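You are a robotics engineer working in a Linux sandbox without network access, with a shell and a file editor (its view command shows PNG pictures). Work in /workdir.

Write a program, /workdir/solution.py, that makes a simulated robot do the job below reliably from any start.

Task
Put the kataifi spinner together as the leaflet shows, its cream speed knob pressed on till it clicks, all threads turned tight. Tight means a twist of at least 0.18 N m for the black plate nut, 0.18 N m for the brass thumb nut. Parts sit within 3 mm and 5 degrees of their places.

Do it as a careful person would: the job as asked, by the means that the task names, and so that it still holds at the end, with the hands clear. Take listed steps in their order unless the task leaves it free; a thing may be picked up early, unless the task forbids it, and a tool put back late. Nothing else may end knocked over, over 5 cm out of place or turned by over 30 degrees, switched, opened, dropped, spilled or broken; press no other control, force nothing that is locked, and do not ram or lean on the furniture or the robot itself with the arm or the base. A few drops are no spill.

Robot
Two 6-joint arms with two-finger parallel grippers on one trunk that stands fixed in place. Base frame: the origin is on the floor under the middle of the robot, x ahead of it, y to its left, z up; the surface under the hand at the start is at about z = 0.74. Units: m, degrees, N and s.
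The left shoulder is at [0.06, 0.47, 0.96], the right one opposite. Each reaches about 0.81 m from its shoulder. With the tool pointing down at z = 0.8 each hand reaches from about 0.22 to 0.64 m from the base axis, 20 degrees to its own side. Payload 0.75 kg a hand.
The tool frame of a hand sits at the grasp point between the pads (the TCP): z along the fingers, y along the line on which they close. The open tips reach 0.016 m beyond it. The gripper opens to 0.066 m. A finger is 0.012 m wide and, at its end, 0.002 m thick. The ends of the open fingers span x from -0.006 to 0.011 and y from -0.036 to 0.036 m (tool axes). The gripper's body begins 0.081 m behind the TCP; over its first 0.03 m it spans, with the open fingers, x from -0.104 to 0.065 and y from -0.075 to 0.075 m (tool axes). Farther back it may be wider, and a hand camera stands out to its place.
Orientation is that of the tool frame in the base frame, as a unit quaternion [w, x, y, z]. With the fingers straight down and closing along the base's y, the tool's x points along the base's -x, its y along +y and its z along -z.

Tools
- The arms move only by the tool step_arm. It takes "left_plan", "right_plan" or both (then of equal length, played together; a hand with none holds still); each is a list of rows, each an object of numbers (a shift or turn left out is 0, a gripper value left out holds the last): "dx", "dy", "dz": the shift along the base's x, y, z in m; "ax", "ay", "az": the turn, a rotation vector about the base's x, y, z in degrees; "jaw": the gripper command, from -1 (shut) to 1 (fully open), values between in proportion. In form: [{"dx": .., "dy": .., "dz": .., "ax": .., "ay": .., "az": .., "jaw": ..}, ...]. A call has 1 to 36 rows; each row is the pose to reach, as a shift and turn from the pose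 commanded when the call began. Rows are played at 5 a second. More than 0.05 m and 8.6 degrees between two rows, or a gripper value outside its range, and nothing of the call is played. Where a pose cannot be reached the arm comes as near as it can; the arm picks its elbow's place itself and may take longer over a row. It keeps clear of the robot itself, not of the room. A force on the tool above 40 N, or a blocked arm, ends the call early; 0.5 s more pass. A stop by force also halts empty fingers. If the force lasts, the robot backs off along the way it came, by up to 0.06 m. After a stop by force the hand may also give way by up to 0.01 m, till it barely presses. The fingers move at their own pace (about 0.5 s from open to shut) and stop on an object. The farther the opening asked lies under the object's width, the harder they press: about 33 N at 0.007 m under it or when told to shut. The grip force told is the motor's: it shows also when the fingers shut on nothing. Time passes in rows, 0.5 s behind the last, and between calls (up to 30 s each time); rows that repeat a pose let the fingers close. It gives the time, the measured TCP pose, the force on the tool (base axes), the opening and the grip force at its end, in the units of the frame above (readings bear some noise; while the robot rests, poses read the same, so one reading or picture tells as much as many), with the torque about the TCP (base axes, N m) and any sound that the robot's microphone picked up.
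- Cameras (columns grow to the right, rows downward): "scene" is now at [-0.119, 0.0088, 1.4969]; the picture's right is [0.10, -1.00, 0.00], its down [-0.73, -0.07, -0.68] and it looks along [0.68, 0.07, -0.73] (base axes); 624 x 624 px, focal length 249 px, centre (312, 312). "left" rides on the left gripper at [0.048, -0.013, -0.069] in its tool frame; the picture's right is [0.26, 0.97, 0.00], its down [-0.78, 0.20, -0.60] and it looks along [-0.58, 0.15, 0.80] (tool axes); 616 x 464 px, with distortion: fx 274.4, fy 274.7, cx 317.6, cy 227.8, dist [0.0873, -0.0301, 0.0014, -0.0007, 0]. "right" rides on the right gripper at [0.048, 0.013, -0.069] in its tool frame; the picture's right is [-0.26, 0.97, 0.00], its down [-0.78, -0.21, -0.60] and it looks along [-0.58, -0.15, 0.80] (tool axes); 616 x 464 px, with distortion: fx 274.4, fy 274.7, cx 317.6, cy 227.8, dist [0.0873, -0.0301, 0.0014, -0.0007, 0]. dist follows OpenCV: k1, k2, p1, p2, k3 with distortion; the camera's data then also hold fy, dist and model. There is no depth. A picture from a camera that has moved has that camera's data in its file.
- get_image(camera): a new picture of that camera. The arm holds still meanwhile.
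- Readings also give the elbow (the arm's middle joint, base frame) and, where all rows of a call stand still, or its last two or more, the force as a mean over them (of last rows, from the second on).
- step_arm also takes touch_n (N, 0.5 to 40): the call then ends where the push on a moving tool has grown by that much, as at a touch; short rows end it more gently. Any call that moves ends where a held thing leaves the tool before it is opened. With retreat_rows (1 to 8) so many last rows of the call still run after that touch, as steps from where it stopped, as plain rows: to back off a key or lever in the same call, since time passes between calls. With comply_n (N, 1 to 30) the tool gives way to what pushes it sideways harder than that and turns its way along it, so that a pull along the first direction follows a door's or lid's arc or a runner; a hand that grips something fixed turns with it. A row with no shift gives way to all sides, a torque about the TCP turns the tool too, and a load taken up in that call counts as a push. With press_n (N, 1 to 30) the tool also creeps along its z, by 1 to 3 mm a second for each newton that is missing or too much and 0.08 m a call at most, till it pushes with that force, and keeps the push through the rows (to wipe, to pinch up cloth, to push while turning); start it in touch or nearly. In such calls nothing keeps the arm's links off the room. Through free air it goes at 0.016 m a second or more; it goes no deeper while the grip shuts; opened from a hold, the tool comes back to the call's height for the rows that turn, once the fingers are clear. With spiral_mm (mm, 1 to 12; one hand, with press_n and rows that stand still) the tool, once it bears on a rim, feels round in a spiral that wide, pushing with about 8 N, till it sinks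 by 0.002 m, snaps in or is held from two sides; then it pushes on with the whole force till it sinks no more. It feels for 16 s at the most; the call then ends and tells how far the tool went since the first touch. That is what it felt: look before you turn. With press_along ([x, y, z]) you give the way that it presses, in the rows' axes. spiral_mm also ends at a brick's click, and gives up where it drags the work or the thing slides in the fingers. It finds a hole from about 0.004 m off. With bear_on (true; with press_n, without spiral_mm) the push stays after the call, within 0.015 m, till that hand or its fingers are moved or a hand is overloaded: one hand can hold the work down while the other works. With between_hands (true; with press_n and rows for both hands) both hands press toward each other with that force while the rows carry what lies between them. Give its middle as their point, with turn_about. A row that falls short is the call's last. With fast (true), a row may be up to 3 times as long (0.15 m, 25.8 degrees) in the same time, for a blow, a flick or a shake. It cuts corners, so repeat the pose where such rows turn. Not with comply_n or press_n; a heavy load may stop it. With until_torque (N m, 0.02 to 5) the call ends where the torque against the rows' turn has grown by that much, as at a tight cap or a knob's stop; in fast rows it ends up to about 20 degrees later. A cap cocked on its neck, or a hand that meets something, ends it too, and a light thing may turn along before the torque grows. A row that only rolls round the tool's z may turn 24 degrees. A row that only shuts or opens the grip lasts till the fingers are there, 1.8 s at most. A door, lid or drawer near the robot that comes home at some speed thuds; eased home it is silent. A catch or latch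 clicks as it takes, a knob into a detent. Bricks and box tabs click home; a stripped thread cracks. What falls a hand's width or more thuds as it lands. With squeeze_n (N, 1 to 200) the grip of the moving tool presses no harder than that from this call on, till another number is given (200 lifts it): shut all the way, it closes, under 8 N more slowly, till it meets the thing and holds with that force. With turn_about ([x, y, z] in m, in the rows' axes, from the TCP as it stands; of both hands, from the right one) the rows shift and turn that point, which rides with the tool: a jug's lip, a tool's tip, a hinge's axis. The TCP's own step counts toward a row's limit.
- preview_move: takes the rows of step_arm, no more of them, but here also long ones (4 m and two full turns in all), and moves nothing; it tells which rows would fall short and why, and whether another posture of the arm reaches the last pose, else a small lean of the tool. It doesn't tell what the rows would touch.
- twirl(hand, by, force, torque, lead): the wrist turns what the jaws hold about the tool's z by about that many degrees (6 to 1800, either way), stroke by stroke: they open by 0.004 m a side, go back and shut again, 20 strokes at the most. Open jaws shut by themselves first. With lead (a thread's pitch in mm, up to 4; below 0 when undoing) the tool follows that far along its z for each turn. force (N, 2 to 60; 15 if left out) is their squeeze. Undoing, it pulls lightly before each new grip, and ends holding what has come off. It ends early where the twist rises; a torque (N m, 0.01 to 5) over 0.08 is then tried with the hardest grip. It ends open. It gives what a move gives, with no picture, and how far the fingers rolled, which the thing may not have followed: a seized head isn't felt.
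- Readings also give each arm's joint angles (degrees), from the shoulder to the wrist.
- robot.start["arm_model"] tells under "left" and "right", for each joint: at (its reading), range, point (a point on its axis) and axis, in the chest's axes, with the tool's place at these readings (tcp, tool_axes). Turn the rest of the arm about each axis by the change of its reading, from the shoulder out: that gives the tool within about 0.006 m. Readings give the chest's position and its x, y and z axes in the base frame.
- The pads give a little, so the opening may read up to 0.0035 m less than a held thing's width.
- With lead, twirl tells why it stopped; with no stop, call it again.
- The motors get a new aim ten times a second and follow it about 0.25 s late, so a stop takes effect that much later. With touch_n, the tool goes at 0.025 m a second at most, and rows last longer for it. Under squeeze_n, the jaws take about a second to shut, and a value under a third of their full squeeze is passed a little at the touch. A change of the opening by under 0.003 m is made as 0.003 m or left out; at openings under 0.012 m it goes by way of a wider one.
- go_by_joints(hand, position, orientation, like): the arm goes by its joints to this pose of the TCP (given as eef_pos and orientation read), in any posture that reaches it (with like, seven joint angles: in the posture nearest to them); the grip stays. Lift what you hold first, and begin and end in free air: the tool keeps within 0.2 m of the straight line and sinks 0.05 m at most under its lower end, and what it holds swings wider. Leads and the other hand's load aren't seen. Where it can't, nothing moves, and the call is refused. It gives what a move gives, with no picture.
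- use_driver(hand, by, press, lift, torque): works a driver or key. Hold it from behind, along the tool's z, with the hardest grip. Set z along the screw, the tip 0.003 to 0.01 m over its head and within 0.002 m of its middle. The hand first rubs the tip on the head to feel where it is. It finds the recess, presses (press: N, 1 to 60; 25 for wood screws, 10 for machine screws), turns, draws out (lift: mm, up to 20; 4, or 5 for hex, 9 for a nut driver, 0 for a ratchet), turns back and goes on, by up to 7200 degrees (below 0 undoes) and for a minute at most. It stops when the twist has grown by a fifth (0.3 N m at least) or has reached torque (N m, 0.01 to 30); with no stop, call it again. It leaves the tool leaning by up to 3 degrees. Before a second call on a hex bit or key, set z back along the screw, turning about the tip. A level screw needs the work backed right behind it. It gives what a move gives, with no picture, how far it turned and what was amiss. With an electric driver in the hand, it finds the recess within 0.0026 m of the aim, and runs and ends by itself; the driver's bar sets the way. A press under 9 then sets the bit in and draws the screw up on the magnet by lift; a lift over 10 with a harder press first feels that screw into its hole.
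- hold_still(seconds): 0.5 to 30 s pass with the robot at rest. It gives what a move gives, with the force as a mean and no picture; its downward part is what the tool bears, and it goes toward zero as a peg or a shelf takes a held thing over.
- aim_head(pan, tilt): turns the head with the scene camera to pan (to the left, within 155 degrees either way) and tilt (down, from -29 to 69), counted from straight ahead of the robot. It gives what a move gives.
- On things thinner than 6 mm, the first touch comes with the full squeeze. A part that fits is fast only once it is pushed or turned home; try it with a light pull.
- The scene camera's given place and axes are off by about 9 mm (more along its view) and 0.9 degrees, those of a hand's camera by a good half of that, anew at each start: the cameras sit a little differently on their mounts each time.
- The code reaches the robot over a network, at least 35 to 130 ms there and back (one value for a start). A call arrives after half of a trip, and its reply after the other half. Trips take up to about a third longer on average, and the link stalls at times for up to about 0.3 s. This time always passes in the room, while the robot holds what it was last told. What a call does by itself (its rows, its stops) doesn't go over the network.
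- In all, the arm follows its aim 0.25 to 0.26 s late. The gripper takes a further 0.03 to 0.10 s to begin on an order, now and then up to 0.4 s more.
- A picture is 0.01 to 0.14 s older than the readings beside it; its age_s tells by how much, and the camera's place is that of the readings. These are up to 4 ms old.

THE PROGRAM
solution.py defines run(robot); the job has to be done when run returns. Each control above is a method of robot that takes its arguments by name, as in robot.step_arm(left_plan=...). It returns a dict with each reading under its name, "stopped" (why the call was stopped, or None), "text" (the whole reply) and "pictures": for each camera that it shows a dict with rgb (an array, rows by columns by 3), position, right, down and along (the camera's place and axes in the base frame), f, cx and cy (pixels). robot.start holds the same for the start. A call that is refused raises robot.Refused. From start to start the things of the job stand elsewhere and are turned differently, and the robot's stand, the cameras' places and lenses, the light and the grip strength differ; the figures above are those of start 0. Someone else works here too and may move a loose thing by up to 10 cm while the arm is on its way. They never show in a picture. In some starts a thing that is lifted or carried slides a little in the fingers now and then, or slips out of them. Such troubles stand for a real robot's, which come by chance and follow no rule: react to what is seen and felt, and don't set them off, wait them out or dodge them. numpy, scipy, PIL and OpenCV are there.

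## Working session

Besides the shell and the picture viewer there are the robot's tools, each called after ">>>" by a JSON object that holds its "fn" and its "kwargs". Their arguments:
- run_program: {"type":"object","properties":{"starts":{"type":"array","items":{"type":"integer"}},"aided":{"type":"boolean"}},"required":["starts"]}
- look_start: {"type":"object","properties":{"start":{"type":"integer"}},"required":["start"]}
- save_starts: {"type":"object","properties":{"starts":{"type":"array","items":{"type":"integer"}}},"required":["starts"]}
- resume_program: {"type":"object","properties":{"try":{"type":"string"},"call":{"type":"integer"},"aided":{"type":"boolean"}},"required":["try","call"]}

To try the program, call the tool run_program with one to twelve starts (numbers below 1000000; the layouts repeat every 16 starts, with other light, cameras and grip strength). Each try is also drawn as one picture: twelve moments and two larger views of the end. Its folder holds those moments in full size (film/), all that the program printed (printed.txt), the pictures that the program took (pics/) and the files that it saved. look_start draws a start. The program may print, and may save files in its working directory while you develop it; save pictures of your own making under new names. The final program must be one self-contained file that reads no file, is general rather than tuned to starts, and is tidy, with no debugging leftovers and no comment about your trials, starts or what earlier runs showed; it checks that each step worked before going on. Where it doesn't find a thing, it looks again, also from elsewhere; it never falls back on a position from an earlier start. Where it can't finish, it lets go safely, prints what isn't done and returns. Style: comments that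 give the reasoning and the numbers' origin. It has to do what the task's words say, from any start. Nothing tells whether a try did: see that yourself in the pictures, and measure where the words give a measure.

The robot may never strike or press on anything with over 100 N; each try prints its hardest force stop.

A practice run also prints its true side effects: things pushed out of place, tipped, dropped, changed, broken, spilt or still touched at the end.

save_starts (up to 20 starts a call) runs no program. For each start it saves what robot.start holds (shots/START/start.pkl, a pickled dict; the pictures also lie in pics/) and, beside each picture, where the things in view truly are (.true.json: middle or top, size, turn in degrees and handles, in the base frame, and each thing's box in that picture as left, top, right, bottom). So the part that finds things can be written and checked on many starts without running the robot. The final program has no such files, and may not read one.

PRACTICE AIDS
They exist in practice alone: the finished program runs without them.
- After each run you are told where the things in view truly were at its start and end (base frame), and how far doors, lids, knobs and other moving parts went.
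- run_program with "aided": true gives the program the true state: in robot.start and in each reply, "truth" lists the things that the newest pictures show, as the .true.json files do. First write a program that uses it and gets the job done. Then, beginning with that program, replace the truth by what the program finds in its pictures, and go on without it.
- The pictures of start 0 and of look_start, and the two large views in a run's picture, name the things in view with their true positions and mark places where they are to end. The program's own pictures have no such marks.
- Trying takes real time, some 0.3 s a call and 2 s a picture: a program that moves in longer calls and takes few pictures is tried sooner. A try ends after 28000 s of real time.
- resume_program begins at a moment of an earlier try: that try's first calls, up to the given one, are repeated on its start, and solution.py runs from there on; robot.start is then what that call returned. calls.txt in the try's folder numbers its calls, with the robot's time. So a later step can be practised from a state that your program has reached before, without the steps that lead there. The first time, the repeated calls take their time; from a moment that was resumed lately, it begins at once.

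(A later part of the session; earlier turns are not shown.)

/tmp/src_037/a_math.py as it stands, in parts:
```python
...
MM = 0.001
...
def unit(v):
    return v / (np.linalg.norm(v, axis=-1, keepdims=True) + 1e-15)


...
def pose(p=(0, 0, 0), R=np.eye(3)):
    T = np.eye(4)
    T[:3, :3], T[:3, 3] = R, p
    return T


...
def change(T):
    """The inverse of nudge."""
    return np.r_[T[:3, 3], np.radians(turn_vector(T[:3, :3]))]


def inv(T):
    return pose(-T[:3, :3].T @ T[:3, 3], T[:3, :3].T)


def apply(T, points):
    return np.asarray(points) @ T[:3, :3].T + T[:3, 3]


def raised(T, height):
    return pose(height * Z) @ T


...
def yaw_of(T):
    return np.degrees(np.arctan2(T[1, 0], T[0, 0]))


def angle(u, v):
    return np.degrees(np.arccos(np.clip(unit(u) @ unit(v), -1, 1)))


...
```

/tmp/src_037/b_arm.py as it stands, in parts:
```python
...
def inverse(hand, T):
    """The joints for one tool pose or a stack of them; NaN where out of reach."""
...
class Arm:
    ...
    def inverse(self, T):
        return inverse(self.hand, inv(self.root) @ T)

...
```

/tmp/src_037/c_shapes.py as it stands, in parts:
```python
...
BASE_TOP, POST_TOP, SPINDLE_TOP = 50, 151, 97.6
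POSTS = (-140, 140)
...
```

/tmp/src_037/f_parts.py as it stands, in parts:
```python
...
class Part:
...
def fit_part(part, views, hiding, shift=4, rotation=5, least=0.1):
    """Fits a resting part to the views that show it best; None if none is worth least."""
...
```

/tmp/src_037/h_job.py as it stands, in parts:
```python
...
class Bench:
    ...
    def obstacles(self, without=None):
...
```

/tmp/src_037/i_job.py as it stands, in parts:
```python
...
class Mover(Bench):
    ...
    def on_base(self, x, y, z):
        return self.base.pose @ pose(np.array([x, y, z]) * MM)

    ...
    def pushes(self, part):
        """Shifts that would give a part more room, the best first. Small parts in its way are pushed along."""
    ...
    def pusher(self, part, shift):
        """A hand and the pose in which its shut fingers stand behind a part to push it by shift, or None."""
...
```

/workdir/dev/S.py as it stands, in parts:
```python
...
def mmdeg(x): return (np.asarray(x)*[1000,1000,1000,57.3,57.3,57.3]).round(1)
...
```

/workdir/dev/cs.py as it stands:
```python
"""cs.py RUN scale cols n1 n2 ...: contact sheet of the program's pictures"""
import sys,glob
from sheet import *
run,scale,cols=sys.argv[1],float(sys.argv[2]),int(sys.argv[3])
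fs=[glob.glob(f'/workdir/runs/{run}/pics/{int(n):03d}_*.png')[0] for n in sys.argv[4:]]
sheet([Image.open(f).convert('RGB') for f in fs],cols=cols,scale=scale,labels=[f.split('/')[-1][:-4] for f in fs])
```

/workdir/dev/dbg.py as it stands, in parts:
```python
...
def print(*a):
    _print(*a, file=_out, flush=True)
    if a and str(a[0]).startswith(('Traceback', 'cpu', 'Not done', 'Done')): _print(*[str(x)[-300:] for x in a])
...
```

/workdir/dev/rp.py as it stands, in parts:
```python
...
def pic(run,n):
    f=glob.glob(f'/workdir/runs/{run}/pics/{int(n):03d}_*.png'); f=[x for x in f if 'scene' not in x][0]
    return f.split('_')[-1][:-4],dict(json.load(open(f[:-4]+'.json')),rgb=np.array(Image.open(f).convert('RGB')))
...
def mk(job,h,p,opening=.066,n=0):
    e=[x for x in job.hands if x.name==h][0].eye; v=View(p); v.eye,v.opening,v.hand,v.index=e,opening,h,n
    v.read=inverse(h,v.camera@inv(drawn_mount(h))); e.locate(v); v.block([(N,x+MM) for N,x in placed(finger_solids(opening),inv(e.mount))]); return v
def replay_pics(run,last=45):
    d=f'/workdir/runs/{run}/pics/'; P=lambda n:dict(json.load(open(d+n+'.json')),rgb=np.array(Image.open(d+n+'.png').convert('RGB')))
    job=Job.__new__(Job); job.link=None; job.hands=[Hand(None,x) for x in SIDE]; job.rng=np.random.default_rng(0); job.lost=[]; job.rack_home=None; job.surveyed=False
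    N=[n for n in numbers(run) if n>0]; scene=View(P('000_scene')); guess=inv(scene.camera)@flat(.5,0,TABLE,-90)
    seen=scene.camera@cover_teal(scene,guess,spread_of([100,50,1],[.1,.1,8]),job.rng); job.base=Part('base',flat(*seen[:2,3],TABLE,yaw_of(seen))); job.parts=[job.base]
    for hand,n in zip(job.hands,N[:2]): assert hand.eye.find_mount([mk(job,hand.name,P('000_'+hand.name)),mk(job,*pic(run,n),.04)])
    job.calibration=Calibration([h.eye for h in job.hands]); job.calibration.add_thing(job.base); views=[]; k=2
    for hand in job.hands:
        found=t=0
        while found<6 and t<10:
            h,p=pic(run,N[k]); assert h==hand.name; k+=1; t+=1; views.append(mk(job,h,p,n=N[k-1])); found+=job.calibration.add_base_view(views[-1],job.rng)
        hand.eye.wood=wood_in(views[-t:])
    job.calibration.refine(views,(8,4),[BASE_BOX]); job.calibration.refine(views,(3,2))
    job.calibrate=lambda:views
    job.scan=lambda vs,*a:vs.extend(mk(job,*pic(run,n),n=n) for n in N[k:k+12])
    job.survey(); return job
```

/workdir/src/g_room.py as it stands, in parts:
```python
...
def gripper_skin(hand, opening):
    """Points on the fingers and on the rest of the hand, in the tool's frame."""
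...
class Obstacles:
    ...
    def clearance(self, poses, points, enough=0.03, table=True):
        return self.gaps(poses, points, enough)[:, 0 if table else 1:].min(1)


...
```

```bash
cd /workdir; python - <<'E'
import glob
run='runs/037_start152'
P=sorted([(int(f.split('/')[-1].split('_')[0]),f.split('_')[-1][:-4]) for f in glob.glob(run+'/pics/*.png')])
P=[p for p in P if p[0]>0]
C=[l.split() for l in open(run+'/calls.txt') if 'get_image' in l]
print(len(P),len(C))
for p,c in zip(P,C):
    if 850<float(c[1])<1250: print(p,c[0],c[1],end=' | ')
E
```

```text
221 221
(524, 'left') 474 860.5 | (529, 'right') 479 874.3 | (533, 'right') 483 879.2 | (541, 'right') 491 887.2 | (545, 'right') 494 891.8 | (552, 'right') 501 897.9 | (559, 'right') 508 909.2 | (563, 'right') 512 914.2 | (571, 'right') 520 922.2 | (575, 'right') 524 933.1 | (583, 'right') 531 939.0 | (590, 'right') 538 952.4 | (602, 'right') 550 978.4 | (614, 'right') 561 997.1 | (628, 'right') 575 1019.2 | (631, 'right') 578 1021.5 | (634, 'right') 581 1024.1 | (637, 'right') 584 1026.2 | (640, 'right') 587 1029.5 | (642, 'left') 589 1030.3 | (645, 'right') 592 1033.8 | (648, 'right') 595 1036.5 | (651, 'right') 598 1040.5 | (656, 'right') 602 1045.3 | (664, 'right') 610 1052.5 | (668, 'right') 614 1063.3 | (674, 'right') 620 1067.6 | (682, 'left') 628 1085.4 | (686, 'left') 632 1091.7 | (695, 'left') 640 1099.0 | (698, 'left') 643 1103.7 | (714, 'left') 659 1141.7 | (721, 'left') 666 1150.3 | (725, 'left') 669 1155.1 | (729, 'left') 673 1160.7 | (737, 'left') 681 1167.3 | (741, 'left') 685 1177.6 | (764, 'left') 708 1199.0 | (771, 'left') 715 1209.1 | (774, 'left') 718 1213.8 | (779, 'left') 722 1217.5 | (787, 'left') 730 1224.2 | (790, 'left') 733 1232.9 | (798, 'left') 741 1241.5 | 
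```

```bash
cd /workdir/dev; export OMP_NUM_THREADS=1; python cs.py 037_start152 0.62 3 583 590 602 614 628 637 656 664 668; ls -la /workdir/v | tail -5; sed -n '/^class Arm/,/^class Eye/p' ../solution.py | head -220
```

```text
-rw-r--r-- 1 agent agent  518433 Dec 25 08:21 b.png
-rw-r--r-- 1 agent agent 2852641 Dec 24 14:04 c.png
-rw-r--r-- 1 agent agent 3383914 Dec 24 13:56 ov0.png
-rw-r--r-- 1 agent agent 3563001 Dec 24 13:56 ov1.png
-rw-r--r-- 1 agent agent 2375419 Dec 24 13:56 ov2.png
class Arm:
    """Moves one arm. Its methods speak of true joints: the readings plus the offsets."""

    def __init__(self, link, hand):
        self.link, self.hand = link, hand
        self.offsets = np.zeros(6)
        self.root = np.eye(4)  # how the whole arm stands off its drawn place
        self.edges = np.array([-FRICTION, FRICTION])  # the lead needed to go down, up
        self.command = None  # the commanded pose, where it is known
        self.load = 0
        self.signs = np.array([-SIDE[hand], 1, 1, -SIDE[hand], 1, -SIDE[hand]])

    def reading(self, name):
        return self.link.readings[f"{self.hand}_{name}"]

    def read_joints(self, T=None):
        """The joint readings, refined by the tool's pose, which is told more finely."""
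        q = self.signs * np.array(self.reading("joint angles"))[[0, 1, 3, 4, 5, 6]]
        if T is None:
            R = Rotation.from_quat(np.roll(self.reading("orientation"), -1)).as_matrix()
            T = pose(self.reading("eef_pos"), R)
        F = forward(self.hand, q)
        miss = np.r_[T[:3, 3] - F[:3, 3], np.radians(turn_vector(T[:3, :3] @ F[:3, :3].T))]
        weight = 1 / np.repeat([0.05 * MM, np.radians(0.035)], 3)
        J = jacobian(self.hand, q) * weight[:, None]
        return q + np.linalg.solve(J.T @ J + np.eye(6) / 0.05**2, J.T @ (miss * weight))

    @property
    def joints(self):
        return self.read_joints() + self.offsets

    @property
    def tool(self):
        return self.forward(self.joints)

    @property
    def opening(self):
        return self.reading("opening")

    def forward(self, q):
        return self.root @ forward(self.hand, q)

    def inverse(self, T):
        return inverse(self.hand, inv(self.root) @ T)

    def aim_for(self, q, way):
        """The joint command that brings the arm to q, coming from q - way."""
        share = np.clip(way / 0.06, -1, 1) / 2 + 0.5
        lead = self.edges[0] * (1 - share) + self.edges[1] * share
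        own, carried = (SAG * torque for torque in weight_torques(self.hand, q, self.load))
        lead += 0.45 * np.abs(carried) * (2 * share - 1)  # a load adds to the friction, too
        return q - self.offsets - own - carried + lead

    def send(self, aim):
        """One short move by go_by_joints, which is absolute and steadier than rows."""
        T = forward(self.hand, aim)
        quaternion = np.roll(Rotation.from_matrix(T[:3, :3]).as_quat(), 1)
        reply = self.link.call("go_by_joints", hand=self.hand, position=T[:3, 3].tolist(),
                               orientation=quaternion.tolist(),
                               like=np.insert(aim * self.signs, 2, 0).tolist())
        self.command = None if reply["stopped"] else T
        return reply

    def step(self, q, learn=True):
        """A short move to q. In free air, what it misses by corrects the next one."""
        way = q - self.joints
        reply = self.send(self.aim_for(q, way))
        if learn:
            miss = np.clip(q - self.joints, -0.5, 0.5) * (np.abs(way) > 0.04)
            self.edges += miss * np.where([way < 0, way > 0], 0.55, 0.15)
            # Friction varies by less than a degree; a miss beyond that comes from touching something.
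            self.edges = np.clip(self.edges, [-FRICTION - 1, FRICTION - 1], [-FRICTION + 1, FRICTION + 1])
        return reply

    def play(self, aims, **options):
        """Plays joint commands as rows of step_arm; tells why it was stopped, if it was."""
        if self.command is None:
            self.send(self.aim_for(self.joints, np.zeros(6)))
        poses = [forward(self.hand, aim) for aim in aims]
        while poses:
            start = self.command
            if start is None:
                return "the arm did not come to rest"
            turns = [turn_vector(T[:3, :3] @ start[:3, :3].T) for T in poses[:36]]
            # A rotation vector is unique only under half a turn.
            n = next((k for k, t in enumerate(turns) if norm(t) > 150), len(turns))
            rows = [dict(zip(("dx", "dy", "dz", "ax", "ay", "az"), np.r_[(T - start)[:3, 3], t].tolist()))
                    for T, t in zip(poses[:n], turns)]
            reply = self.link.call("step_arm", **{f"{self.hand}_plan": rows}, **options)
            self.command, poses = poses[n - 1], poses[n:]
            if reply["stopped"] or "out of reach" in reply["text"]:
                self.command = None
                return reply["stopped"] or "a pose was out of reach"
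        return None

    def follow(self, path, pace=1.0, **options):
        """Goes through the true joints in path, at this share of the rows' top speed."""
        here, aims = self.joints, []
        last = forward(self.hand, self.aim_for(here, np.zeros(6)))
        for q in path:
            n = int(np.ceil(max(np.abs(q - here).max() / 10 / max(pace, 1), 1)))
            while True:
                leg = [self.aim_for(here + (q - here) * k / n, (q - here) / n) for k in range(1, n + 1)]
                poses = [last] + [forward(self.hand, aim) for aim in leg]
                # A row may be 50 mm and 8.6 degrees long; the first also takes up the friction.
                size = max(max(norm((B - A)[:3, 3]) / 0.04, norm(turn_vector(B[:3, :3] @ A[:3, :3].T)) / 7.5)
                           for A, B in zip(poses, poses[1:]))
                if size <= pace or n > 200:
                    break
                n = max(n + 1, int(n * min(size / pace, 2)))
            aims, here, last = aims + leg, q, poses[-1]
        if self.command is not None:
            first = forward(self.hand, aims[0])
            gap = change(inv(self.command) @ first)
            if max(norm(gap[:3]) / 0.049, np.degrees(norm(gap[3:])) / 8.5) > (3 if pace > 1 else 1):
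                self.command = None
        return self.play(aims, **options, **({"fast": True} if pace > 1 else {}))

    def slide(self, T, pace=0.35, learn=True):
        """Takes the tool along a straight line to T, to within about a millimetre."""
        here = self.tool
        way = change(inv(here) @ T)
        n = int(max(norm(way[:3]) / 0.012, np.degrees(norm(way[3:])) / 6)) + 1
        path = self.inverse(np.array([here @ nudge(way * k / n) for k in range(1, n + 1)]))
        if np.isnan(path).any():
            raise Trouble("a place is out of reach")
        stopped = self.follow(path, pace) if n > 1 else self.step(path[-1], learn)["stopped"]
        if stopped:
            raise Trouble(stopped)

    def descend(self, T, sideways, points=np.zeros((1, 3))):
        """Comes down on T in short steps, each of which corrects the next, until the points (in
        the tool's frame) are less than sideways off. The joints' friction is the same only
        while they keep their direction, so after a miss it starts anew from above."""
        for attempt in range(5):
            if attempt or not 0.008 < (self.tool - T)[2, 3] < 0.018:
                self.slide(raised(T, 0.014))
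            for height in (9 * MM, 6 * MM, 3 * MM, 0):
                if (self.tool - T)[2, 3] > height + 1 * MM:
                    self.slide(raised(T, height))
            if norm((apply(self.tool, points) - apply(T, points))[:, :2]).max() < sideways * (1 + 0.2 * attempt):
                return

    def downward(self):
        """The direction in the readings' axes in which the tool truly goes straight down."""
        T = forward(self.hand, self.read_joints())
        moved = [self.forward(inverse(self.hand, pose(MM * axis) @ T) + self.offsets) for axis in (X, Y, Z)]
        return unit(np.linalg.solve((np.array(moved) - self.tool)[:, :3, 3].T, -Z))

    def press(self, force, way=0, firm=False, **options):
        """Creeps straight down, by way at least if nothing stops it, until it pushes with this force."""
        self.command, along = None, self.downward()
        if firm:  # the soft joints give way aslant, so for a straight push the command has to go aslant, too
            J = jacobian(self.hand, self.read_joints())[:3]
            slanted = unit(J @ (SAG * (J.T @ along)))
            force, along = force * slanted @ along, slanted
        # It creeps about 3 mm in a row's time, and the first rows only take up the joints' friction.
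        plan = {f"{self.hand}_plan": [{}] * min(int(way / 0.003) + 6, 36)}
        return self.link.call("step_arm", **plan, press_n=float(force), press_along=along.tolist(), **options)

    def set_opening(self, width):
        jaw = float(np.clip(2 * width / FULL_OPENING - 1, -1, 1))
        if self.link.call("step_arm", **{f"{self.hand}_plan": [{"jaw": jaw}]})["stopped"]:
            self.command = None


class Link:
    """The robot, with the newest readings and all that the microphone has heard."""

    def __init__(self, robot):
        self.robot, self.readings, self.heard = robot, robot.start, []

    def call(self, name, **arguments):
        try:
            reply = getattr(self.robot, name)(**arguments)
        except self.robot.Refused as refusal:
            raise Trouble(f"{name} was refused: {refusal}") from None
        if "left_eef_pos" in reply:
            self.readings = reply
            self.heard += str(reply.get("heard", "")).replace(",", " ").split()
        return reply


# ----------------------------------------------------------------------------
# Shapes. All sizes here are in mm and were measured in the cameras' pictures.
# A part's frame has its origin under its middle, z up and x along its length.
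# ----------------------------------------------------------------------------

TABLE = 0.74


def hull(points):
    """A convex solid, as the normals and offsets of its faces."""
    faces = np.unique(ConvexHull(points).equations.round(9), axis=0)
    return faces[:, :-1], -faces[:, -1]


def placed(solids, T):
    return [(N @ T[:3, :3].T, d + N @ T[:3, :3].T @ T[:3, 3]) for N, d in solids]


def crosses(eye, points, solids, shrink=0.0):
    """Which of the sight lines from eye to the points pass through a solid."""
    hit = np.zeros(len(points), bool)
    for N, d in solids:
        a, b = N @ eye - d + shrink, points @ N.T - d + shrink
        with np.errstate(all="ignore"):
            t = a / (a - b)
        enter = np.where((a > 0) & (b < a), t, 0).max(1)
        leave = np.where((b > 0) & (b > a), t, 1).min(1)
        hit |= (enter < leave) & ~((a > 0) & (b > 0)).any(1)
    return hit


class Shape:
    """A thing's edges, to be found in pictures, and the convex solids that it fills.

    An edge point has a tangent, the normals of the two faces that meet there, the
    radius by which it is rounded, and the colour of what lies inside it.
    """
```

View /workdir/v/a.png

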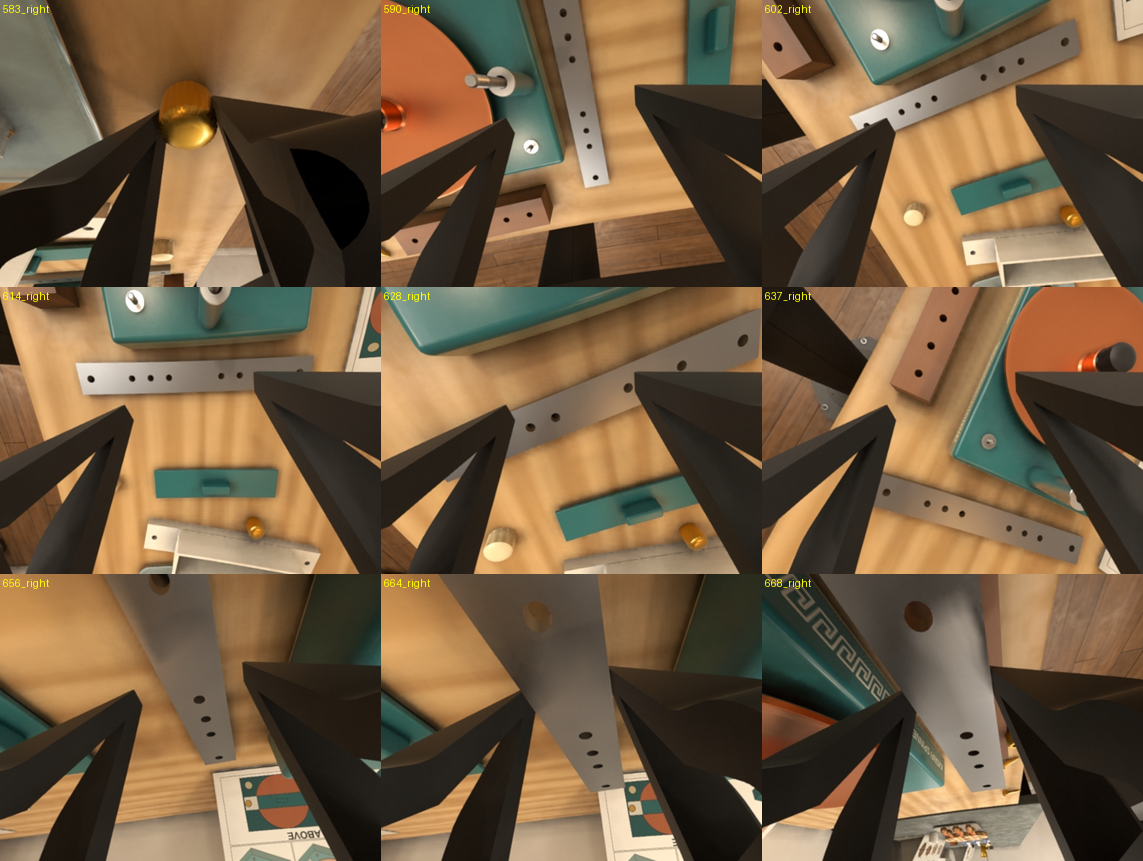

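```bash
cd /workdir/dev; export OMP_NUM_THREADS=1; cat S.py; cat > /tmp/t60.py <<'E'
from rp import *
import pickle,time
t=time.time()
run='037_start152'
job=replay_pics(run)
print(time.time()-t)
for p in job.parts: print(p.kind, (p.middle*1000).round(1), round(yaw_of(p.pose),1))
bar=[p for p in job.parts if p.kind=='bar'][0]
job.failures=0
for n in (590,602,614):
    v=mk(job,*pic(run,n),n=n)
    fit=fit_part(bar,[v],[],5,3); print(n, fit.share, fit.count, (apply(inv(job.base.pose),fit.pose[:3,3])*1000).round(1), yaw_of(inv(job.base.pose)@fit.pose))
    fit=fit_part(job.base,[v],[],5,3); print('  base',fit.share, fit.count, mmdeg(change(inv(job.base.pose)@fit.pose)))
job.parts=[p for p in job.parts if p.kind in('base','bar','rack','nozzle')]
for x in POSTS:
    job.parts.append(Part('sleeve',job.on_base(x,0,BASE_TOP)))
job.parts.append(Part('plate',job.on_base(0,0,64)))
for f in (0,1,2):
  job.failures=f
  for shift in job.pushes(bar):
    shift=shift+3*MM*unit(shift)
    r=job.pusher(bar,shift)
    if r:
        hand,tool=r
        others=job.obstacles(without=bar); tips,body=gripper_skin(hand.name,0)
        print(f,shift,hand.name,hand.arm.inverse(tool).round(),'lean',angle(tool[:3,2],-Z),(apply(inv(bar.pose),apply(tool,0.016*Z))/MM).round(1), 'R',(inv(job.base.pose)@tool)[:3,:3].round(2).tolist())
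        print('  tips',[(h,round(others.clearance(raised(tool,h*MM),tips,table=False)[0]/MM,1)) for h in range(0,64,4)])
        print('  body',[(h,round(others.clearance(raised(tool,h*MM),body,table=False)[0]/MM,1)) for h in range(0,64,8)])
        break
E
PYTHONPATH=. python /tmp/t60.py 2>&1 | tail -50; sed -n 1,160p ../src/g_room.py
```

```text
import glob,pickle,json,sys,time
for _f in sorted(glob.glob('/workdir/src/[a-z]_*.py')): exec(compile(open(_f).read(),_f,'exec'))
QUIET=False
def dbg(*a,**k):
    if a and not QUIET: print(*a)
def mmdeg(x): return (np.asarray(x)*[1000,1000,1000,57.3,57.3,57.3]).round(1)
from scipy.optimize import least_squares
BASE=SHAPES['base']
from sheet import sheet,plot
np.set_printoptions(suppress=True,linewidth=170,precision=2)
def draw(im,view,shape,T,col=(255,0,255),k=1,hiding=(),origin=(0,0)):
    P,_,_,sh,_=shape.outline(inv(T)[:3,3]); U=apply(T,P); U=U[sh&(U[:,2]>.015)&(norm(U[:,:2])<1.5*U[:,2])]
    U=U[~crosses(np.zeros(3),U,placed(shape.solids,T)+list(hiding),.8*MM)]
    dots(im,view.pixels(U),col,k,origin)
def dots(im,px,col=(255,0,255),k=1,origin=(0,0)):
    for p in px:
        if np.abs(p).max()<3000: cv2.circle(im,tuple((((p-origin+.5)*k-.5)*16).astype(int).tolist()),int(12*max(1,k*.4)),col,-1,cv2.LINE_AA,4)
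def bright(view,g=.8): return (255*(view.image.clip(0,255)/255)**g).astype(np.uint8)
class FakeLink:
    def __init__(s,r): s.readings=r
def load(run,final=True):
    L=pickle.load(open(f'/workdir/runs/{run}/log.pkl','rb'))
    import os
    if os.path.exists(f'/workdir/runs/{run}/cal.pkl'):
        c=pickle.load(open(f'/workdir/runs/{run}/cal.pkl','rb')); L['base']=c.pop('base'); L['arms']=c
    def view(i):
        d=L['views'][i]; rgb=cv2.imdecode(np.frombuffer(d['png'],np.uint8),1); v=View(dict(d['meta'],rgb=rgb)); off,root,M=L['arms'][d['hand']]
        v.hand=d['hand']; v.opening=d['opening']; v.read=d['read']; v.tool=root@forward(v.hand,d['read']+off); v.mount=M; v.camera=v.tool@M; v.index=i
        v.block([(N,e+MM) for N,e in placed(finger_solids(v.opening),inv(M))]); return v
    L['wood']=dict(L.get('woods',{}))
    def view2(i):
        v=view(i)
        if v.hand not in L['wood']: L['wood'][v.hand]=wood_of([view(j) for j in range(4,min(20,len(L['views']))) if L['views'][j]['hand']==v.hand],L['base'])
        v.wood=L['wood'][v.hand]; return v
    L['view']=view2; return L
SURVEYS=sorted(p.split('/')[-1] for p in glob.glob('/workdir/runs/01[12]_*'))
KIND={'spinner base':'base','black drive hub':'hub','copper hot plate':'plate','spacer sleeve':'sleeve','brass nozzle':'nozzle','nozzle bar':'bar','white batter hopper':'hopper','hopper lid':'lid','black plate nut':'plate nut','brass thumb nut':'thumb nut','cream speed knob':'knob'}
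def truths(L,upto=None):
    """things seen in any call, with 'T': rough pose of the foot in my calibrated frame"""
    seen=[]
    for t in [L['truth0']]+[c[2].get('truth') for c in L['calls'][:upto]]:
        for o in (t if isinstance(t,list) else []):
            if 'centre' in o and not any(s['name']==o['name'] and norm(np.subtract(s['centre'],o['centre']))<.004 for s in seen): seen.append(dict(o))
    b=[o for o in seen if o['name']=='spinner base'][0]; yb=b['yaw']
    if abs(wrap(yb-yaw_of(L['base'])))>90: yb+=180
    M=L['base']@inv(flat(*b['centre'][:2],TABLE,yb))
    for o in seen: o['kind']=KIND.get(o['name'],o['name']); o['T']=M@flat(*o['centre'][:2],o['foot_top_z'][0],o['yaw']); o['p']=apply(M,o['centre'])
    return seen
def crop(v,p,half=.035,n=96):
    c=v.pixels(apply(inv(v.camera),p)); r=half*v.K[0,0]/apply(inv(v.camera),p)[2]
    g=np.linspace(-r,r,n); return v.sample(v.image,np.stack(np.meshgrid(c[0]+g,c[1]+g),-1)).clip(0,255).astype(np.uint8)
def best_view(V,p):
    def s(v):
        U=apply(inv(v.camera),p); px=v.pixels(U[None])
        ok=U[2]>.02 and v.free(px+np.array([[0,0],[25,0],[-25,0],[0,25],[0,-25]])).all()
        return norm(U)+(0 if ok else 9)
    return min(V,key=s)
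def wood_of(V,base):
    cs=[]
    for v in V:
        px=v.grid(8).reshape(-1,2); d=v.rays(px)@v.camera[:3,:3].T; P=v.camera[:3,3]+d*((TABLE-v.camera[2,3])/np.minimum(d[:,2],-1e-3))[:,None]
        b=P-base[:3,3]; ok=v.free(px)&(b[:,0]>-.26)&(b[:,0]<.15)&(np.abs(b[:,1])<.5)
        c=np.stack(chroma(v.sample(v.image,px[ok])),-1); cs.append(c[(c[:,0]>-.05)&(c[:,1]<-.12)])
    return np.median(np.concatenate(cs),0)

def param_fit(build,p0,groups,iters=(8,5,3,2,2),vs=.5,free_rot=False):
    """groups: list of (pose guess, [views]); each group has x,y,yaw; each view a shift with prior vs mm"""
    p=np.array(p0,float); n=len(p); G=len(groups); nv=sum(len(g[1]) for g in groups); x=np.r_[p,np.zeros(3*G+3*nv)]
    def poses(x):
        out=[];j=n+3*G
        for g,(T,V) in enumerate(groups):
            a=x[n+3*g:n+3*g+3]; T=pose(T[:3,3]+[a[0]*MM,a[1]*MM,0],turn(a[2]*Z)@T[:3,:3])
            for v in V: out.append((v,inv(v.camera)@pose(x[j:j+3]*MM)@T)); j+=3
        return out
    for reach in iters:
        sh=build(*x[:n]); F=[v.find_edges(sh,T,reach) for v,T in poses(x)]; ne=len(sh.edges)
        def res(y):
            sh=build(*y[:n]); assert len(sh.edges)==ne
            r=[Fit.misses(sh,v,T,*f)[0]*np.sqrt(f[2])/.4 for (v,T),f in zip(poses(y),F)]
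            return np.concatenate(r+[y[n+3*G:]/vs*2,y[n:n+3*G]/20,(y[:n]-p)/2])
        s=least_squares(res,x,loss='cauchy',f_scale=max(1,reach/2),diff_step=None,max_nfev=25); x=s.x
    cov=np.linalg.inv(s.jac.T@s.jac); print('params',x[:n].round(2),'+-',np.sqrt(np.diag(cov))[:n].round(2),'med res px',(np.median(np.abs(s.fun))*.4).round(2))
    return build(*x[:n]),poses(x)
def overlay(v,shape,T,half,n=200,centre=None):
    p=apply(T,shape.skin.mean(0) if centre is None else centre); c=v.pixels(p); r=half*v.K[0,0]/p[2]; g=np.linspace(-r,r,n)
    im=v.sample(bright(v),np.stack(np.meshgrid(c[0]+g,c[1]+g),-1),cv2.INTER_CUBIC).copy()
    i,planes,w=v.find_edges(shape,T,2); px=v.pixels(apply(T,shape.outline(inv(T)[:3,3])[0][i])); px=(px-c+r)/(2*r)*(n-1)
    dots(im,px[w>0],(255,0,255)); dots(im,px[w==0],(0,255,255)); return im

def replay(run,st=None):
    """eyes with fresh arms + raw views of a survey run"""
    L=load(run); eyes={}
    for h in SIDE:
        e=Eye(Arm(None,h)); eyes[h]=e
    def mk(i):
        d=L['views'][i]; e=eyes[d['hand']]; v=View(dict(d['meta'],rgb=cv2.imdecode(np.frombuffer(d['png'],np.uint8),1))); v.eye,v.read,v.opening,v.hand,v.index=e,d['read'],d['opening'],d['hand'],i
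        e.locate(v); v.block([(N,x+MM) for N,x in placed(finger_solids(v.opening),inv(e.mount))]); return v
    F=[mk(i) for i in range(4)]
    for h,e in eyes.items(): assert e.find_mount([v for v in F if v.hand==h])
    return L,eyes,mk
Traceback (most recent call last):
  File "/tmp/t60.py", line 1, in <module>
    from rp import *
  File "/workdir/dev/rp.py", line 2, in <module>
    import S as _S
  File "/workdir/dev/S.py", line 2, in <module>
    for _f in sorted(glob.glob('/workdir/src/[a-z]_*.py')): exec(compile(open(_f).read(),_f,'exec'))
                                                            ~~~~^^^^^^^^^^^^^^^^^^^^^^^^^^^^^^^^^^^^
  File "/workdir/src/a_math.py", line 14, in <module>
    import cv2
ModuleNotFoundError: No module named 'cv2'

# ----------------------------------------------------------------------------
# Keeping clear of things: the robot does not do that by itself.
# ----------------------------------------------------------------------------

DOWN = np.diag([-1.0, 1.0, -1.0])  # the tool pointing down, its camera toward the robot


def lean_tool(azimuth, lean):
    """The tool leaning toward azimuth, the pads' line level, the camera on the low side."""
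    return turn((azimuth + 180) * Z) @ turn(-lean * Y) @ DOWN


@functools.lru_cache(64)
def gripper_skin(hand, opening):
    """Points on the fingers and on the rest of the hand, in the tool's frame."""
    fingers = []
    for side in (-1, 1):
        blade, knuckle = finger_corners(opening, side)
        a, b = np.meshgrid(np.linspace(0, 1, 4), np.linspace(0, 1, 12) ** 1.3)
        for k in (0, 1):
            tip = blade[k] + a.reshape(-1, 1) * (blade[k + 2] - blade[k])
            root = blade[k + 4] + a.reshape(-1, 1) * (blade[k + 6] - blade[k + 4])
            fingers.append(tip + b.reshape(-1, 1) * (root - tip))
        fingers.append(knuckle)
    # The rail, the camera, the bracket opposite it and the motor, measured in the other hand's pictures.
    camera = drawn_mount(hand)[:3, 3] / MM
    body = Shape().block([-20, -76, -96], [20, 76, -74]).block(camera + [-22, -13, -21], camera + [17, 13, 1])
    body.block([-112, -22, -135], [-35, 22, -92]).drum(42, -235, -85)
    return np.concatenate(fingers), body.skin


def robot_shape():
    """The robot's deck and the arms' feet, with 10 mm to spare, as the robot wants."""
    s = Shape()
    s.skin = np.array([[x, y, z] for x in (-0.3, 0.186) for y in (-0.8, 0.8) for z in (0.6, 0.845)])
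    s.solids.append(hull(s.skin))
    for hand in SIDE:
        s.drum(105, 830, 1020, shoulder(hand)[:2] / MM)
    return s


def leaflet_shape(half):
    """The room that the leaning leaflet takes behind its foot, half mm to each side."""
    s = Shape()
    s.skin = np.array([[x, y, z] for x, z in ((0, 0), (105, 310), (260, 310), (260, 0)) for y in (-half, half)]) * MM
    s.solids.append(hull(s.skin))
    return s


LEAFLET_HALF = 205
ROBOT, LEAFLET = robot_shape(), leaflet_shape(LEAFLET_HALF + 15)


class Obstacles:
    """The table and some convex solids, each with the box that bounds it."""

    def __init__(self, things):
        self.groups = []
        for shape, T in things:
            skin = apply(T, shape.skin)
            self.groups.append((skin.min(0), skin.max(0), placed(shape.solids, T)))

    @property
    def solids(self):
        return [solid for _, _, solids in self.groups for solid in solids]

    def gaps(self, poses, points, enough=0.03):
        """For each pose, how far the points that it carries stay from the table and from each thing."""
        poses = np.reshape(poses, (-1, 4, 4))
        P = (points @ poses[:, :3, :3].transpose(0, 2, 1) + poses[:, None, :3, 3]).reshape(-1, 3)
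        gaps = np.full((len(poses), 1 + len(self.groups)), float(enough))
        gaps[:, 0] = np.minimum(P[:, 2].reshape(len(poses), -1).min(1) - TABLE, enough)
        least, most = P.min(0) - enough, P.max(0) + enough
        for k, (low, high, solids) in enumerate(self.groups, 1):
            if (low < most).all() and (high > least).all():
                near = np.flatnonzero(((P > low - enough) & (P < high + enough)).all(1))
                for N, d in solids if len(near) else ():
                    np.minimum.at(gaps[:, k], near // len(points), (P[near] @ N.T - d).max(1))
        return gaps

    def clearance(self, poses, points, enough=0.03, table=True):
        return self.gaps(poses, points, enough)[:, 0 if table else 1:].min(1)


def within_limits(q, margin=0):
    return ((q > JOINT_LOW + margin) & (q < JOINT_HIGH - margin)).all(-1)


EFFORT = np.array([1.5, 1.5, 1, 0.6, 0.7, 0.6])  # weighs the joints by how long their moves take


def plan_route(arm, goal, obstacles, points, rng):
    """The shortest clear way to goal through postures above its ends, drawn in or not."""
    start = arm.joints
    ends = np.array([arm.forward(start), arm.forward(goal)])
    at_ends = obstacles.gaps(ends, points)

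    def spare(postures):
        # Rows cut corners by a centimetre, so 2 cm are kept, but near the ends only what these have.
        poses = np.array([arm.forward(q) for q in postures])
        from_ends = norm(poses[:, None, :3, 3] - ends[:, :3, 3])[..., None]
        return (obstacles.gaps(poses, points) - np.minimum((at_ends - 0.002 + 0.25 * from_ends).min(1), 0.02)).min(1)

    @functools.cache
    def leg_spare(i, j):
        n = int(max(np.abs(nodes[i] - nodes[j]) / [1.5, 1.5, 2.5, 5, 5, 7])) + 2
        return spare(np.linspace(nodes[i], nodes[j], n)).min()

    nodes = [q + [0, -rise - 12 * tuck, 16 * tuck, 0, 0, 0]
             for q in (start, goal) for rise in (5, 10, 18, 28, 42) for tuck in (0, 1)]
    nodes += [arm.inverse(pose([-back, aside, up]) @ T) for T in ends for up in (0.03, 0.08, 0.16)
              for back, aside in ((0, 0), (0.05, 0), (0.11, 0), (0.03, 0.04), (0.03, -0.04))]
    between = start + rng.random((30, 6)) * (goal - start) + rng.normal([0, -25, 10, 0, 0, 0], 14, (30, 6))
    nodes = np.r_[nodes, between]
    nodes = nodes[((nodes > JOINT_LOW - [0, 15, 10, 5, 8, 5]) & (nodes < JOINT_HIGH + 3)).all(1)]
    nodes = np.r_[[start, goal], nodes[spare(nodes) > 0]]
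    for slack in (0, 0.008):
        lengths = norm((nodes[:, None] - nodes) * EFFORT) + 5
        for _ in range(250):
            before, way = dijkstra(lengths, indices=1, return_predecessors=True)[1], [0]
            while way[-1] not in (1, -9999):
                way.append(before[way[-1]])
            if way[-1] != 1:
                break
            blocked = next((leg for leg in zip(way, way[1:]) if leg_spare(*sorted(leg)) < -slack), None)
            if blocked is None:
                return nodes[way[1:]]
            lengths[blocked], lengths[blocked[::-1]] = np.inf, np.inf
    raise Trouble("found no clear way")


def vantages(eye, target, distances, tilts):
    """Reachable joints from which target shows in the half of the picture that the fingers leave free."""
    toward = shoulder(eye.arm.hand) - target
    azimuth = np.degrees(np.arctan2(toward[1], toward[0]))
    cameras = np.array([pose(target) @ spin((azimuth + a) * Z) @ spin(tilt * Y) @ pose(distance * Z)
                        for distance in distances for tilt in tilts
                        for a in (range(-150, 181, 30) if tilt else [0])])
    rolls = np.array([spin(roll * Z) @ spin(180 * X) @ spin(-17 * X) for roll in range(0, 360, 20)])
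    tools = (cameras[:, None] @ rolls).reshape(-1, 4, 4) @ inv(eye.mount)
    q = eye.arm.inverse(tools)
    good = within_limits(q, 4)
    return q[good], tools[good]


# ----------------------------------------------------------------------------
# Choosing a grip. The middle of the table is beyond a hand that points straight
# down, so the hand leans, and must be able to lean alike at both ends of a move.
# ----------------------------------------------------------------------------

# For each kind, in mm: its width between the pads, and the height at which their middle
# takes it, so that the tips stay 2 mm or more above whatever it stands on. Then the turn
# (degrees) after which it is the same again; for round parts, the step in which turns are tried.
HOLDS = {
    "hub": (44, 10.5, 90),
    "plate": (32.6, 16.5, 90),
    "plate nut": (29.6, 11, 10),
    "sleeve": (22, 46, 10),
    "bar": (40, 10.5, 180),
```

```bash
cd /workdir/dev; export OMP_NUM_THREADS=1; sed -i "s/print('  base',fit.share, fit.count, mmdeg(change(inv(job.base.pose)@fit.pose)))/print('  base',fit and (fit.share, fit.count, mmdeg(change(inv(job.base.pose)@fit.pose))))/" t60.py; python t60.py 2>&1 | tail -18; grep -n "def finger_corners" -A22 ../src/*.py
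```

```text
nozzle [301.5 129.7 767.1] 91.6
590 1.0 131 [198.3 -16.8   0.4] 88.49919416662684
  base (0.6666666666666666, 26, array([ 0.6,  0.8,  0.2, -0.1, -0. , -0.3]))
602 0.9787234042553191 138 [198.4 -16.8   0.5] 88.5510133380183
  base None
614 1.0 125 [198.4 -16.6   0.4] 88.54569289567092
  base None
Traceback (most recent call last):
  File "/workdir/dev/t60.py", line 20, in <module>
    for shift in job.pushes(bar):
                 ~~~~~~~~~~^^^^^
  File "/workdir/src/i_job.py", line 423, in pushes
    skin, wall, others = part.shape.skin, Obstacles([(BASE_BOX, self.base.pose)]), self.obstacles(without=part)
                                                                                   ~~~~~~~~~~~~~~^^^^^^^^^^^^^^
  File "/workdir/src/h_job.py", line 55, in obstacles
    return Obstacles(things + [(part.shape, part.pose) for part in self.parts + self.ghosts if part is not without])
                                                                                ^^^^^^^^^^^
AttributeError: 'Job' object has no attribute 'ghosts'
../src/c_shapes.py:252:def finger_corners(opening, side):
../src/c_shapes.py-253-    """The corners of a finger's blade and of its knuckle, in the tool's frame."""
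../src/c_shapes.py-254-    blade = [[x, y, 16] for x in (-2.1, 7.7) for y in (0, 2.5)]
../src/c_shapes.py-255-    blade += [[x, y, -45] for x, inner in ((-24, 5.5), (20.5, 9)) for y in (inner, 29)]
../src/c_shapes.py-256-    profile = ((17, 12, -33), (29, 15, -50), (35, 15, -64), (35, 15, -80), (-35, 6, -80), (-24, 6, -45))
../src/c_shapes.py-257-    knuckle = [[x, y, z] for x, inner, z in profile for y in (inner, 34)]
../src/c_shapes.py-258-    return [(np.array(c) * MM + opening / 2 * Y) * [1, side, 1] for c in (blade, knuckle)]
../src/c_shapes.py-259-
../src/c_shapes.py-260-
../src/c_shapes.py-261-def finger_solids(opening):
../src/c_shapes.py-262-    return [hull(c) for side in (-1, 1) for c in finger_corners(opening, side)]
../src/c_shapes.py-263-
```

```bash
cd /workdir/dev; export OMP_NUM_THREADS=1; sed -i 's/job.lost=\[\]; job.rack_home/job.lost=[]; job.ghosts=[]; job.last_known={}; job.rack_home/' rp.py; python t60.py 2>&1 | tail -10; sed -n 1,140p ../src/h_job.py
```

```text
  base None
0 [-0.   -0.04  0.  ] right [ 40.  44.  84.   3.  29. 128.] lean 22.000000000000302 [-8.  28.   3.7] R [[-0.96, 0.06, -0.26], [-0.01, 0.96, 0.27], [0.26, 0.26, -0.93]]
  tips [(0, np.float64(3.0)), (4, np.float64(3.0)), (8, np.float64(3.0)), (12, np.float64(3.0)), (16, np.float64(3.0)), (20, np.float64(3.0)), (24, np.float64(3.0)), (28, np.float64(3.0)), (32, np.float64(3.0)), (36, np.float64(3.0)), (40, np.float64(3.0)), (44, np.float64(4.3)), (48, np.float64(6.2)), (52, np.float64(9.7)), (56, np.float64(13.3)), (60, np.float64(16.9))]
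  body [(0, np.float64(12.3)), (8, np.float64(12.3)), (16, np.float64(12.3)), (24, np.float64(14.1)), (32, np.float64(18.7)), (40, np.float64(19.2)), (48, np.float64(19.2)), (56, np.float64(19.2))]
1 [-0.   -0.04  0.  ] right [ 40.  44.  84.   3.  29. 128.] lean 22.000000000000302 [-8.  28.   3.7] R [[-0.96, 0.06, -0.26], [-0.01, 0.96, 0.27], [0.26, 0.26, -0.93]]
  tips [(0, np.float64(3.0)), (4, np.float64(3.0)), (8, np.float64(3.0)), (12, np.float64(3.0)), (16, np.float64(3.0)), (20, np.float64(3.0)), (24, np.float64(3.0)), (28, np.float64(3.0)), (32, np.float64(3.0)), (36, np.float64(3.0)), (40, np.float64(3.0)), (44, np.float64(4.3)), (48, np.float64(6.2)), (52, np.float64(9.7)), (56, np.float64(13.3)), (60, np.float64(16.9))]
  body [(0, np.float64(12.3)), (8, np.float64(12.3)), (16, np.float64(12.3)), (24, np.float64(14.1)), (32, np.float64(18.7)), (40, np.float64(19.2)), (48, np.float64(19.2)), (56, np.float64(19.2))]
2 [-0.   -0.04  0.  ] right [ 41.  46.  79.   1.  40. 130.] lean 15.000000000000485 [-16.   26.5   3.3] R [[-0.98, 0.04, -0.18], [0.01, 0.98, 0.19], [0.18, 0.18, -0.97]]
  tips [(0, np.float64(2.4)), (4, np.float64(2.4)), (8, np.float64(2.7)), (12, np.float64(2.9)), (16, np.float64(2.9)), (20, np.float64(3.2)), (24, np.float64(3.5)), (28, np.float64(3.7)), (32, np.float64(3.9)), (36, np.float64(4.0)), (40, np.float64(4.2)), (44, np.float64(5.1)), (48, np.float64(6.9)), (52, np.float64(9.6)), (56, np.float64(13.1)), (60, np.float64(14.3))]
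  body [(0, np.float64(11.8)), (8, np.float64(11.8)), (16, np.float64(11.8)), (24, np.float64(11.8)), (32, np.float64(16.3)), (40, np.float64(18.7)), (48, np.float64(18.7)), (56, np.float64(18.7))]


# ----------------------------------------------------------------------------
# The hands at the bench: getting about, and keeping track of what lies where.
# ----------------------------------------------------------------------------

PARKED = np.array([15, -25, 115, 0, 85, 0])  # the left arm's joints; the right one's mirror them
MIRROR = np.array([-1, 1, 1, -1, 1, -1])
DECKS = {"base": BASE_TOP, "plate": 6, "rack": RACK_TOP, "bar": 10, "hopper": 14, "lid": 10}  # level tops, in mm
# A nozzle can also hang on the rack's edge, with its shank against the side.
RACK_RIM = [(x, y) for x in range(-114, 115, 3) for y in (-28.5, 28.5)]
RACK_RIM += [(x, y) for x in (-120, 120) for y in range(-24, 25, 3)]
STILL = [1.5, 1.5, 0.6], [0.1, 0.1, 0.5]  # mm and degrees by which views of the unmoved base differ
SHARP = 4  # the sharpness at which a nozzle is found surely: as from 0.5 m straight above


class Hand:
    def __init__(self, link, name):
        self.name, self.arm = name, Arm(link, name)
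        self.eye = Eye(self.arm)
        self.parked = PARKED * (MIRROR if name == "right" else 1)
        self.held = self.in_hand = self.source = None  # a part, its pose in the tool, its last berth
        self.width = 0  # of what is held, in mm
        self.in_doubt = False  # whether the last look failed to show how that sits

    def hold(self, part):
        self.held, self.arm.load = part, LOADS.get(part.kind, 0) if part else 0

    def skin(self):
        points = np.concatenate(gripper_skin(self.name, round(self.arm.opening, 3)))
        return np.r_[points, apply(self.in_hand, self.held.shape.skin)] if self.held else points


class Bench:
    def __init__(self, robot):
        self.link = Link(robot)
        self.hands = [Hand(self.link, name) for name in SIDE]
        self.rng = np.random.default_rng(0)
        self.base = None
        self.parts = []  # all that is known and not in a hand, the base and the rack too
        self.lost = []  # where parts were last known that have gone from there, until they are looked for
        self.ghosts = []  # those parts as they stood, for they may be there still
        self.last_known = {}  # for each kind, the last of those places
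        self.rack_home = None  # where the rack has to go back to, once it was taken up
        self.surveyed = False

    def obstacles(self, without=None):
        things = [(ROBOT, np.eye(4))]
        if self.surveyed:
            things.append((LEAFLET, self.leaflet))
        else:  # the leaflet stands somewhere close behind the base, and anything may lie anywhere
            place = pose(self.base.pose[:3, 3])
            things.append((leaflet_shape(300), pose(0.135 * X) @ place))
            things.append((Shape().block([-300, -800, 0], [300, 800, 160]), place))
        return Obstacles(things + [(part.shape, part.pose) for part in self.parts + self.ghosts if part is not without])

    def hiding(self, part):
        return [solid for other in self.parts if other is not part for solid in other.solids]

    def loose(self, kind):
        return [part for part in self.parts if part.kind == kind and not part.fitted]

    def travel(self, hand, goal):
        """Takes a hand through free air to these joints, the other hand out of its way."""
        for other in self.hands:
            if other is not hand and np.abs(other.arm.joints - other.parked)[:3].max() > 5:
                self.go(other, other.parked)
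        self.go(hand, goal)

    def go(self, hand, goal):
        route = plan_route(hand.arm, goal, self.obstacles(), hand.skin(), self.rng)
        stopped = hand.arm.follow(route, 0.6 if hand.held else 1) or hand.arm.step(goal, learn=False)["stopped"]
        if stopped:
            raise Trouble(stopped)

    def look_from(self, hand, q, tools, costs):
        """A picture from the cheapest of these vantages that is clear; None if none is."""
        obstacles, points = self.obstacles(), hand.skin()
        for k in np.argsort(costs)[:200]:
            if obstacles.clearance(tools[k], points)[0] > 0.02:
                self.travel(hand, q[k])
                return hand.eye.look()
        return None

    def calibrate(self):
        """Finds the base, and by it the cameras' and the arms' errors; returns the views."""
        pictures = self.link.robot.start["pictures"]
        scene = View(pictures["scene"])
        # The base stands crosswise, somewhere between the two arms.
        guess = inv(scene.camera) @ flat(0.5, 0, TABLE, -90)
        seen = scene.camera @ cover_teal(scene, guess, spread_of([100, 50, 1], [0.1, 0.1, 8]), self.rng)
        self.base = Part("base", flat(*seen[:2, 3], TABLE, yaw_of(seen)))
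        self.parts = [self.base]
        first = [hand.eye.look(pictures[hand.name]) for hand in self.hands]
        for hand, view in zip(self.hands, first):
            hand.arm.set_opening(0.04)
            if not hand.eye.find_mount([view, hand.eye.look()]):
                raise Trouble(f"the {hand.name} camera does not show its fingers")
            hand.arm.set_opening(FULL_OPENING)
        self.calibration = Calibration([hand.eye for hand in self.hands])
        self.calibration.add_thing(self.base)
        views = []
        for hand in self.hands:
            taken, found = [], 0
            while found < 6 and len(taken) < 10:
                q, tools = vantages(hand.eye, self.base.pose[:3, 3] + 0.05 * Z, (0.26, 0.33), (0, 15, 30, 45))
                costs = 0.35 * norm((q - (hand.arm.joints if taken else hand.parked)) * EFFORT)
                if taken:  # postures unlike the earlier ones tell the joints' errors apart
                    costs -= np.min([norm((q - t) * [2, 1.5, 1, 0.6, 1, 0.5]) for t in taken], 0)
                view = self.look_from(hand, q, tools, costs)
                if view is None:
                    break
                views.append(view)
                taken.append(hand.arm.joints)
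                found += self.calibration.add_base_view(view, self.rng)
            if found < 3:
                raise Trouble("the base is not to be found")
            hand.eye.wood = wood_in(views[-len(taken):])
        self.calibration.refine(views, (8, 4), [BASE_BOX])
        self.calibration.refine(views, (3, 2))
        return views

    def scan(self, views, low, high, sharp=SHARP):
        """Adds pictures to views until they show this part of the table sharply."""
        cells = np.stack(np.meshgrid(*(np.arange(a, b, 0.02) for a, b in zip(low, high)), [TABLE + 0.01]), -1)
        cells, solids = cells.reshape(-1, 3), self.hiding(None)
        cells = cells[~crosses(cells.mean(0) + 50 * Z, cells + 0.02 * Z, solids)]

        def missed(view, cells):
            return cells[(sharpness(view, cells) < sharp) | crosses(view.camera[:3, 3], cells, solids)]

        for view in views:
            cells = missed(view, cells)
        for hand in sorted(self.hands, key=lambda h: norm(h.arm.tool[:2, 3] - (low + high) / 2)):
            hand.arm.set_opening(FULL_OPENING)
            pattern = hand.eye.look()
            for _ in range(3 + sharp):
                near = cells[SIDE[hand.name] * cells[:, 1] > -0.06]
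                if len(near) < 4:
                    break
```

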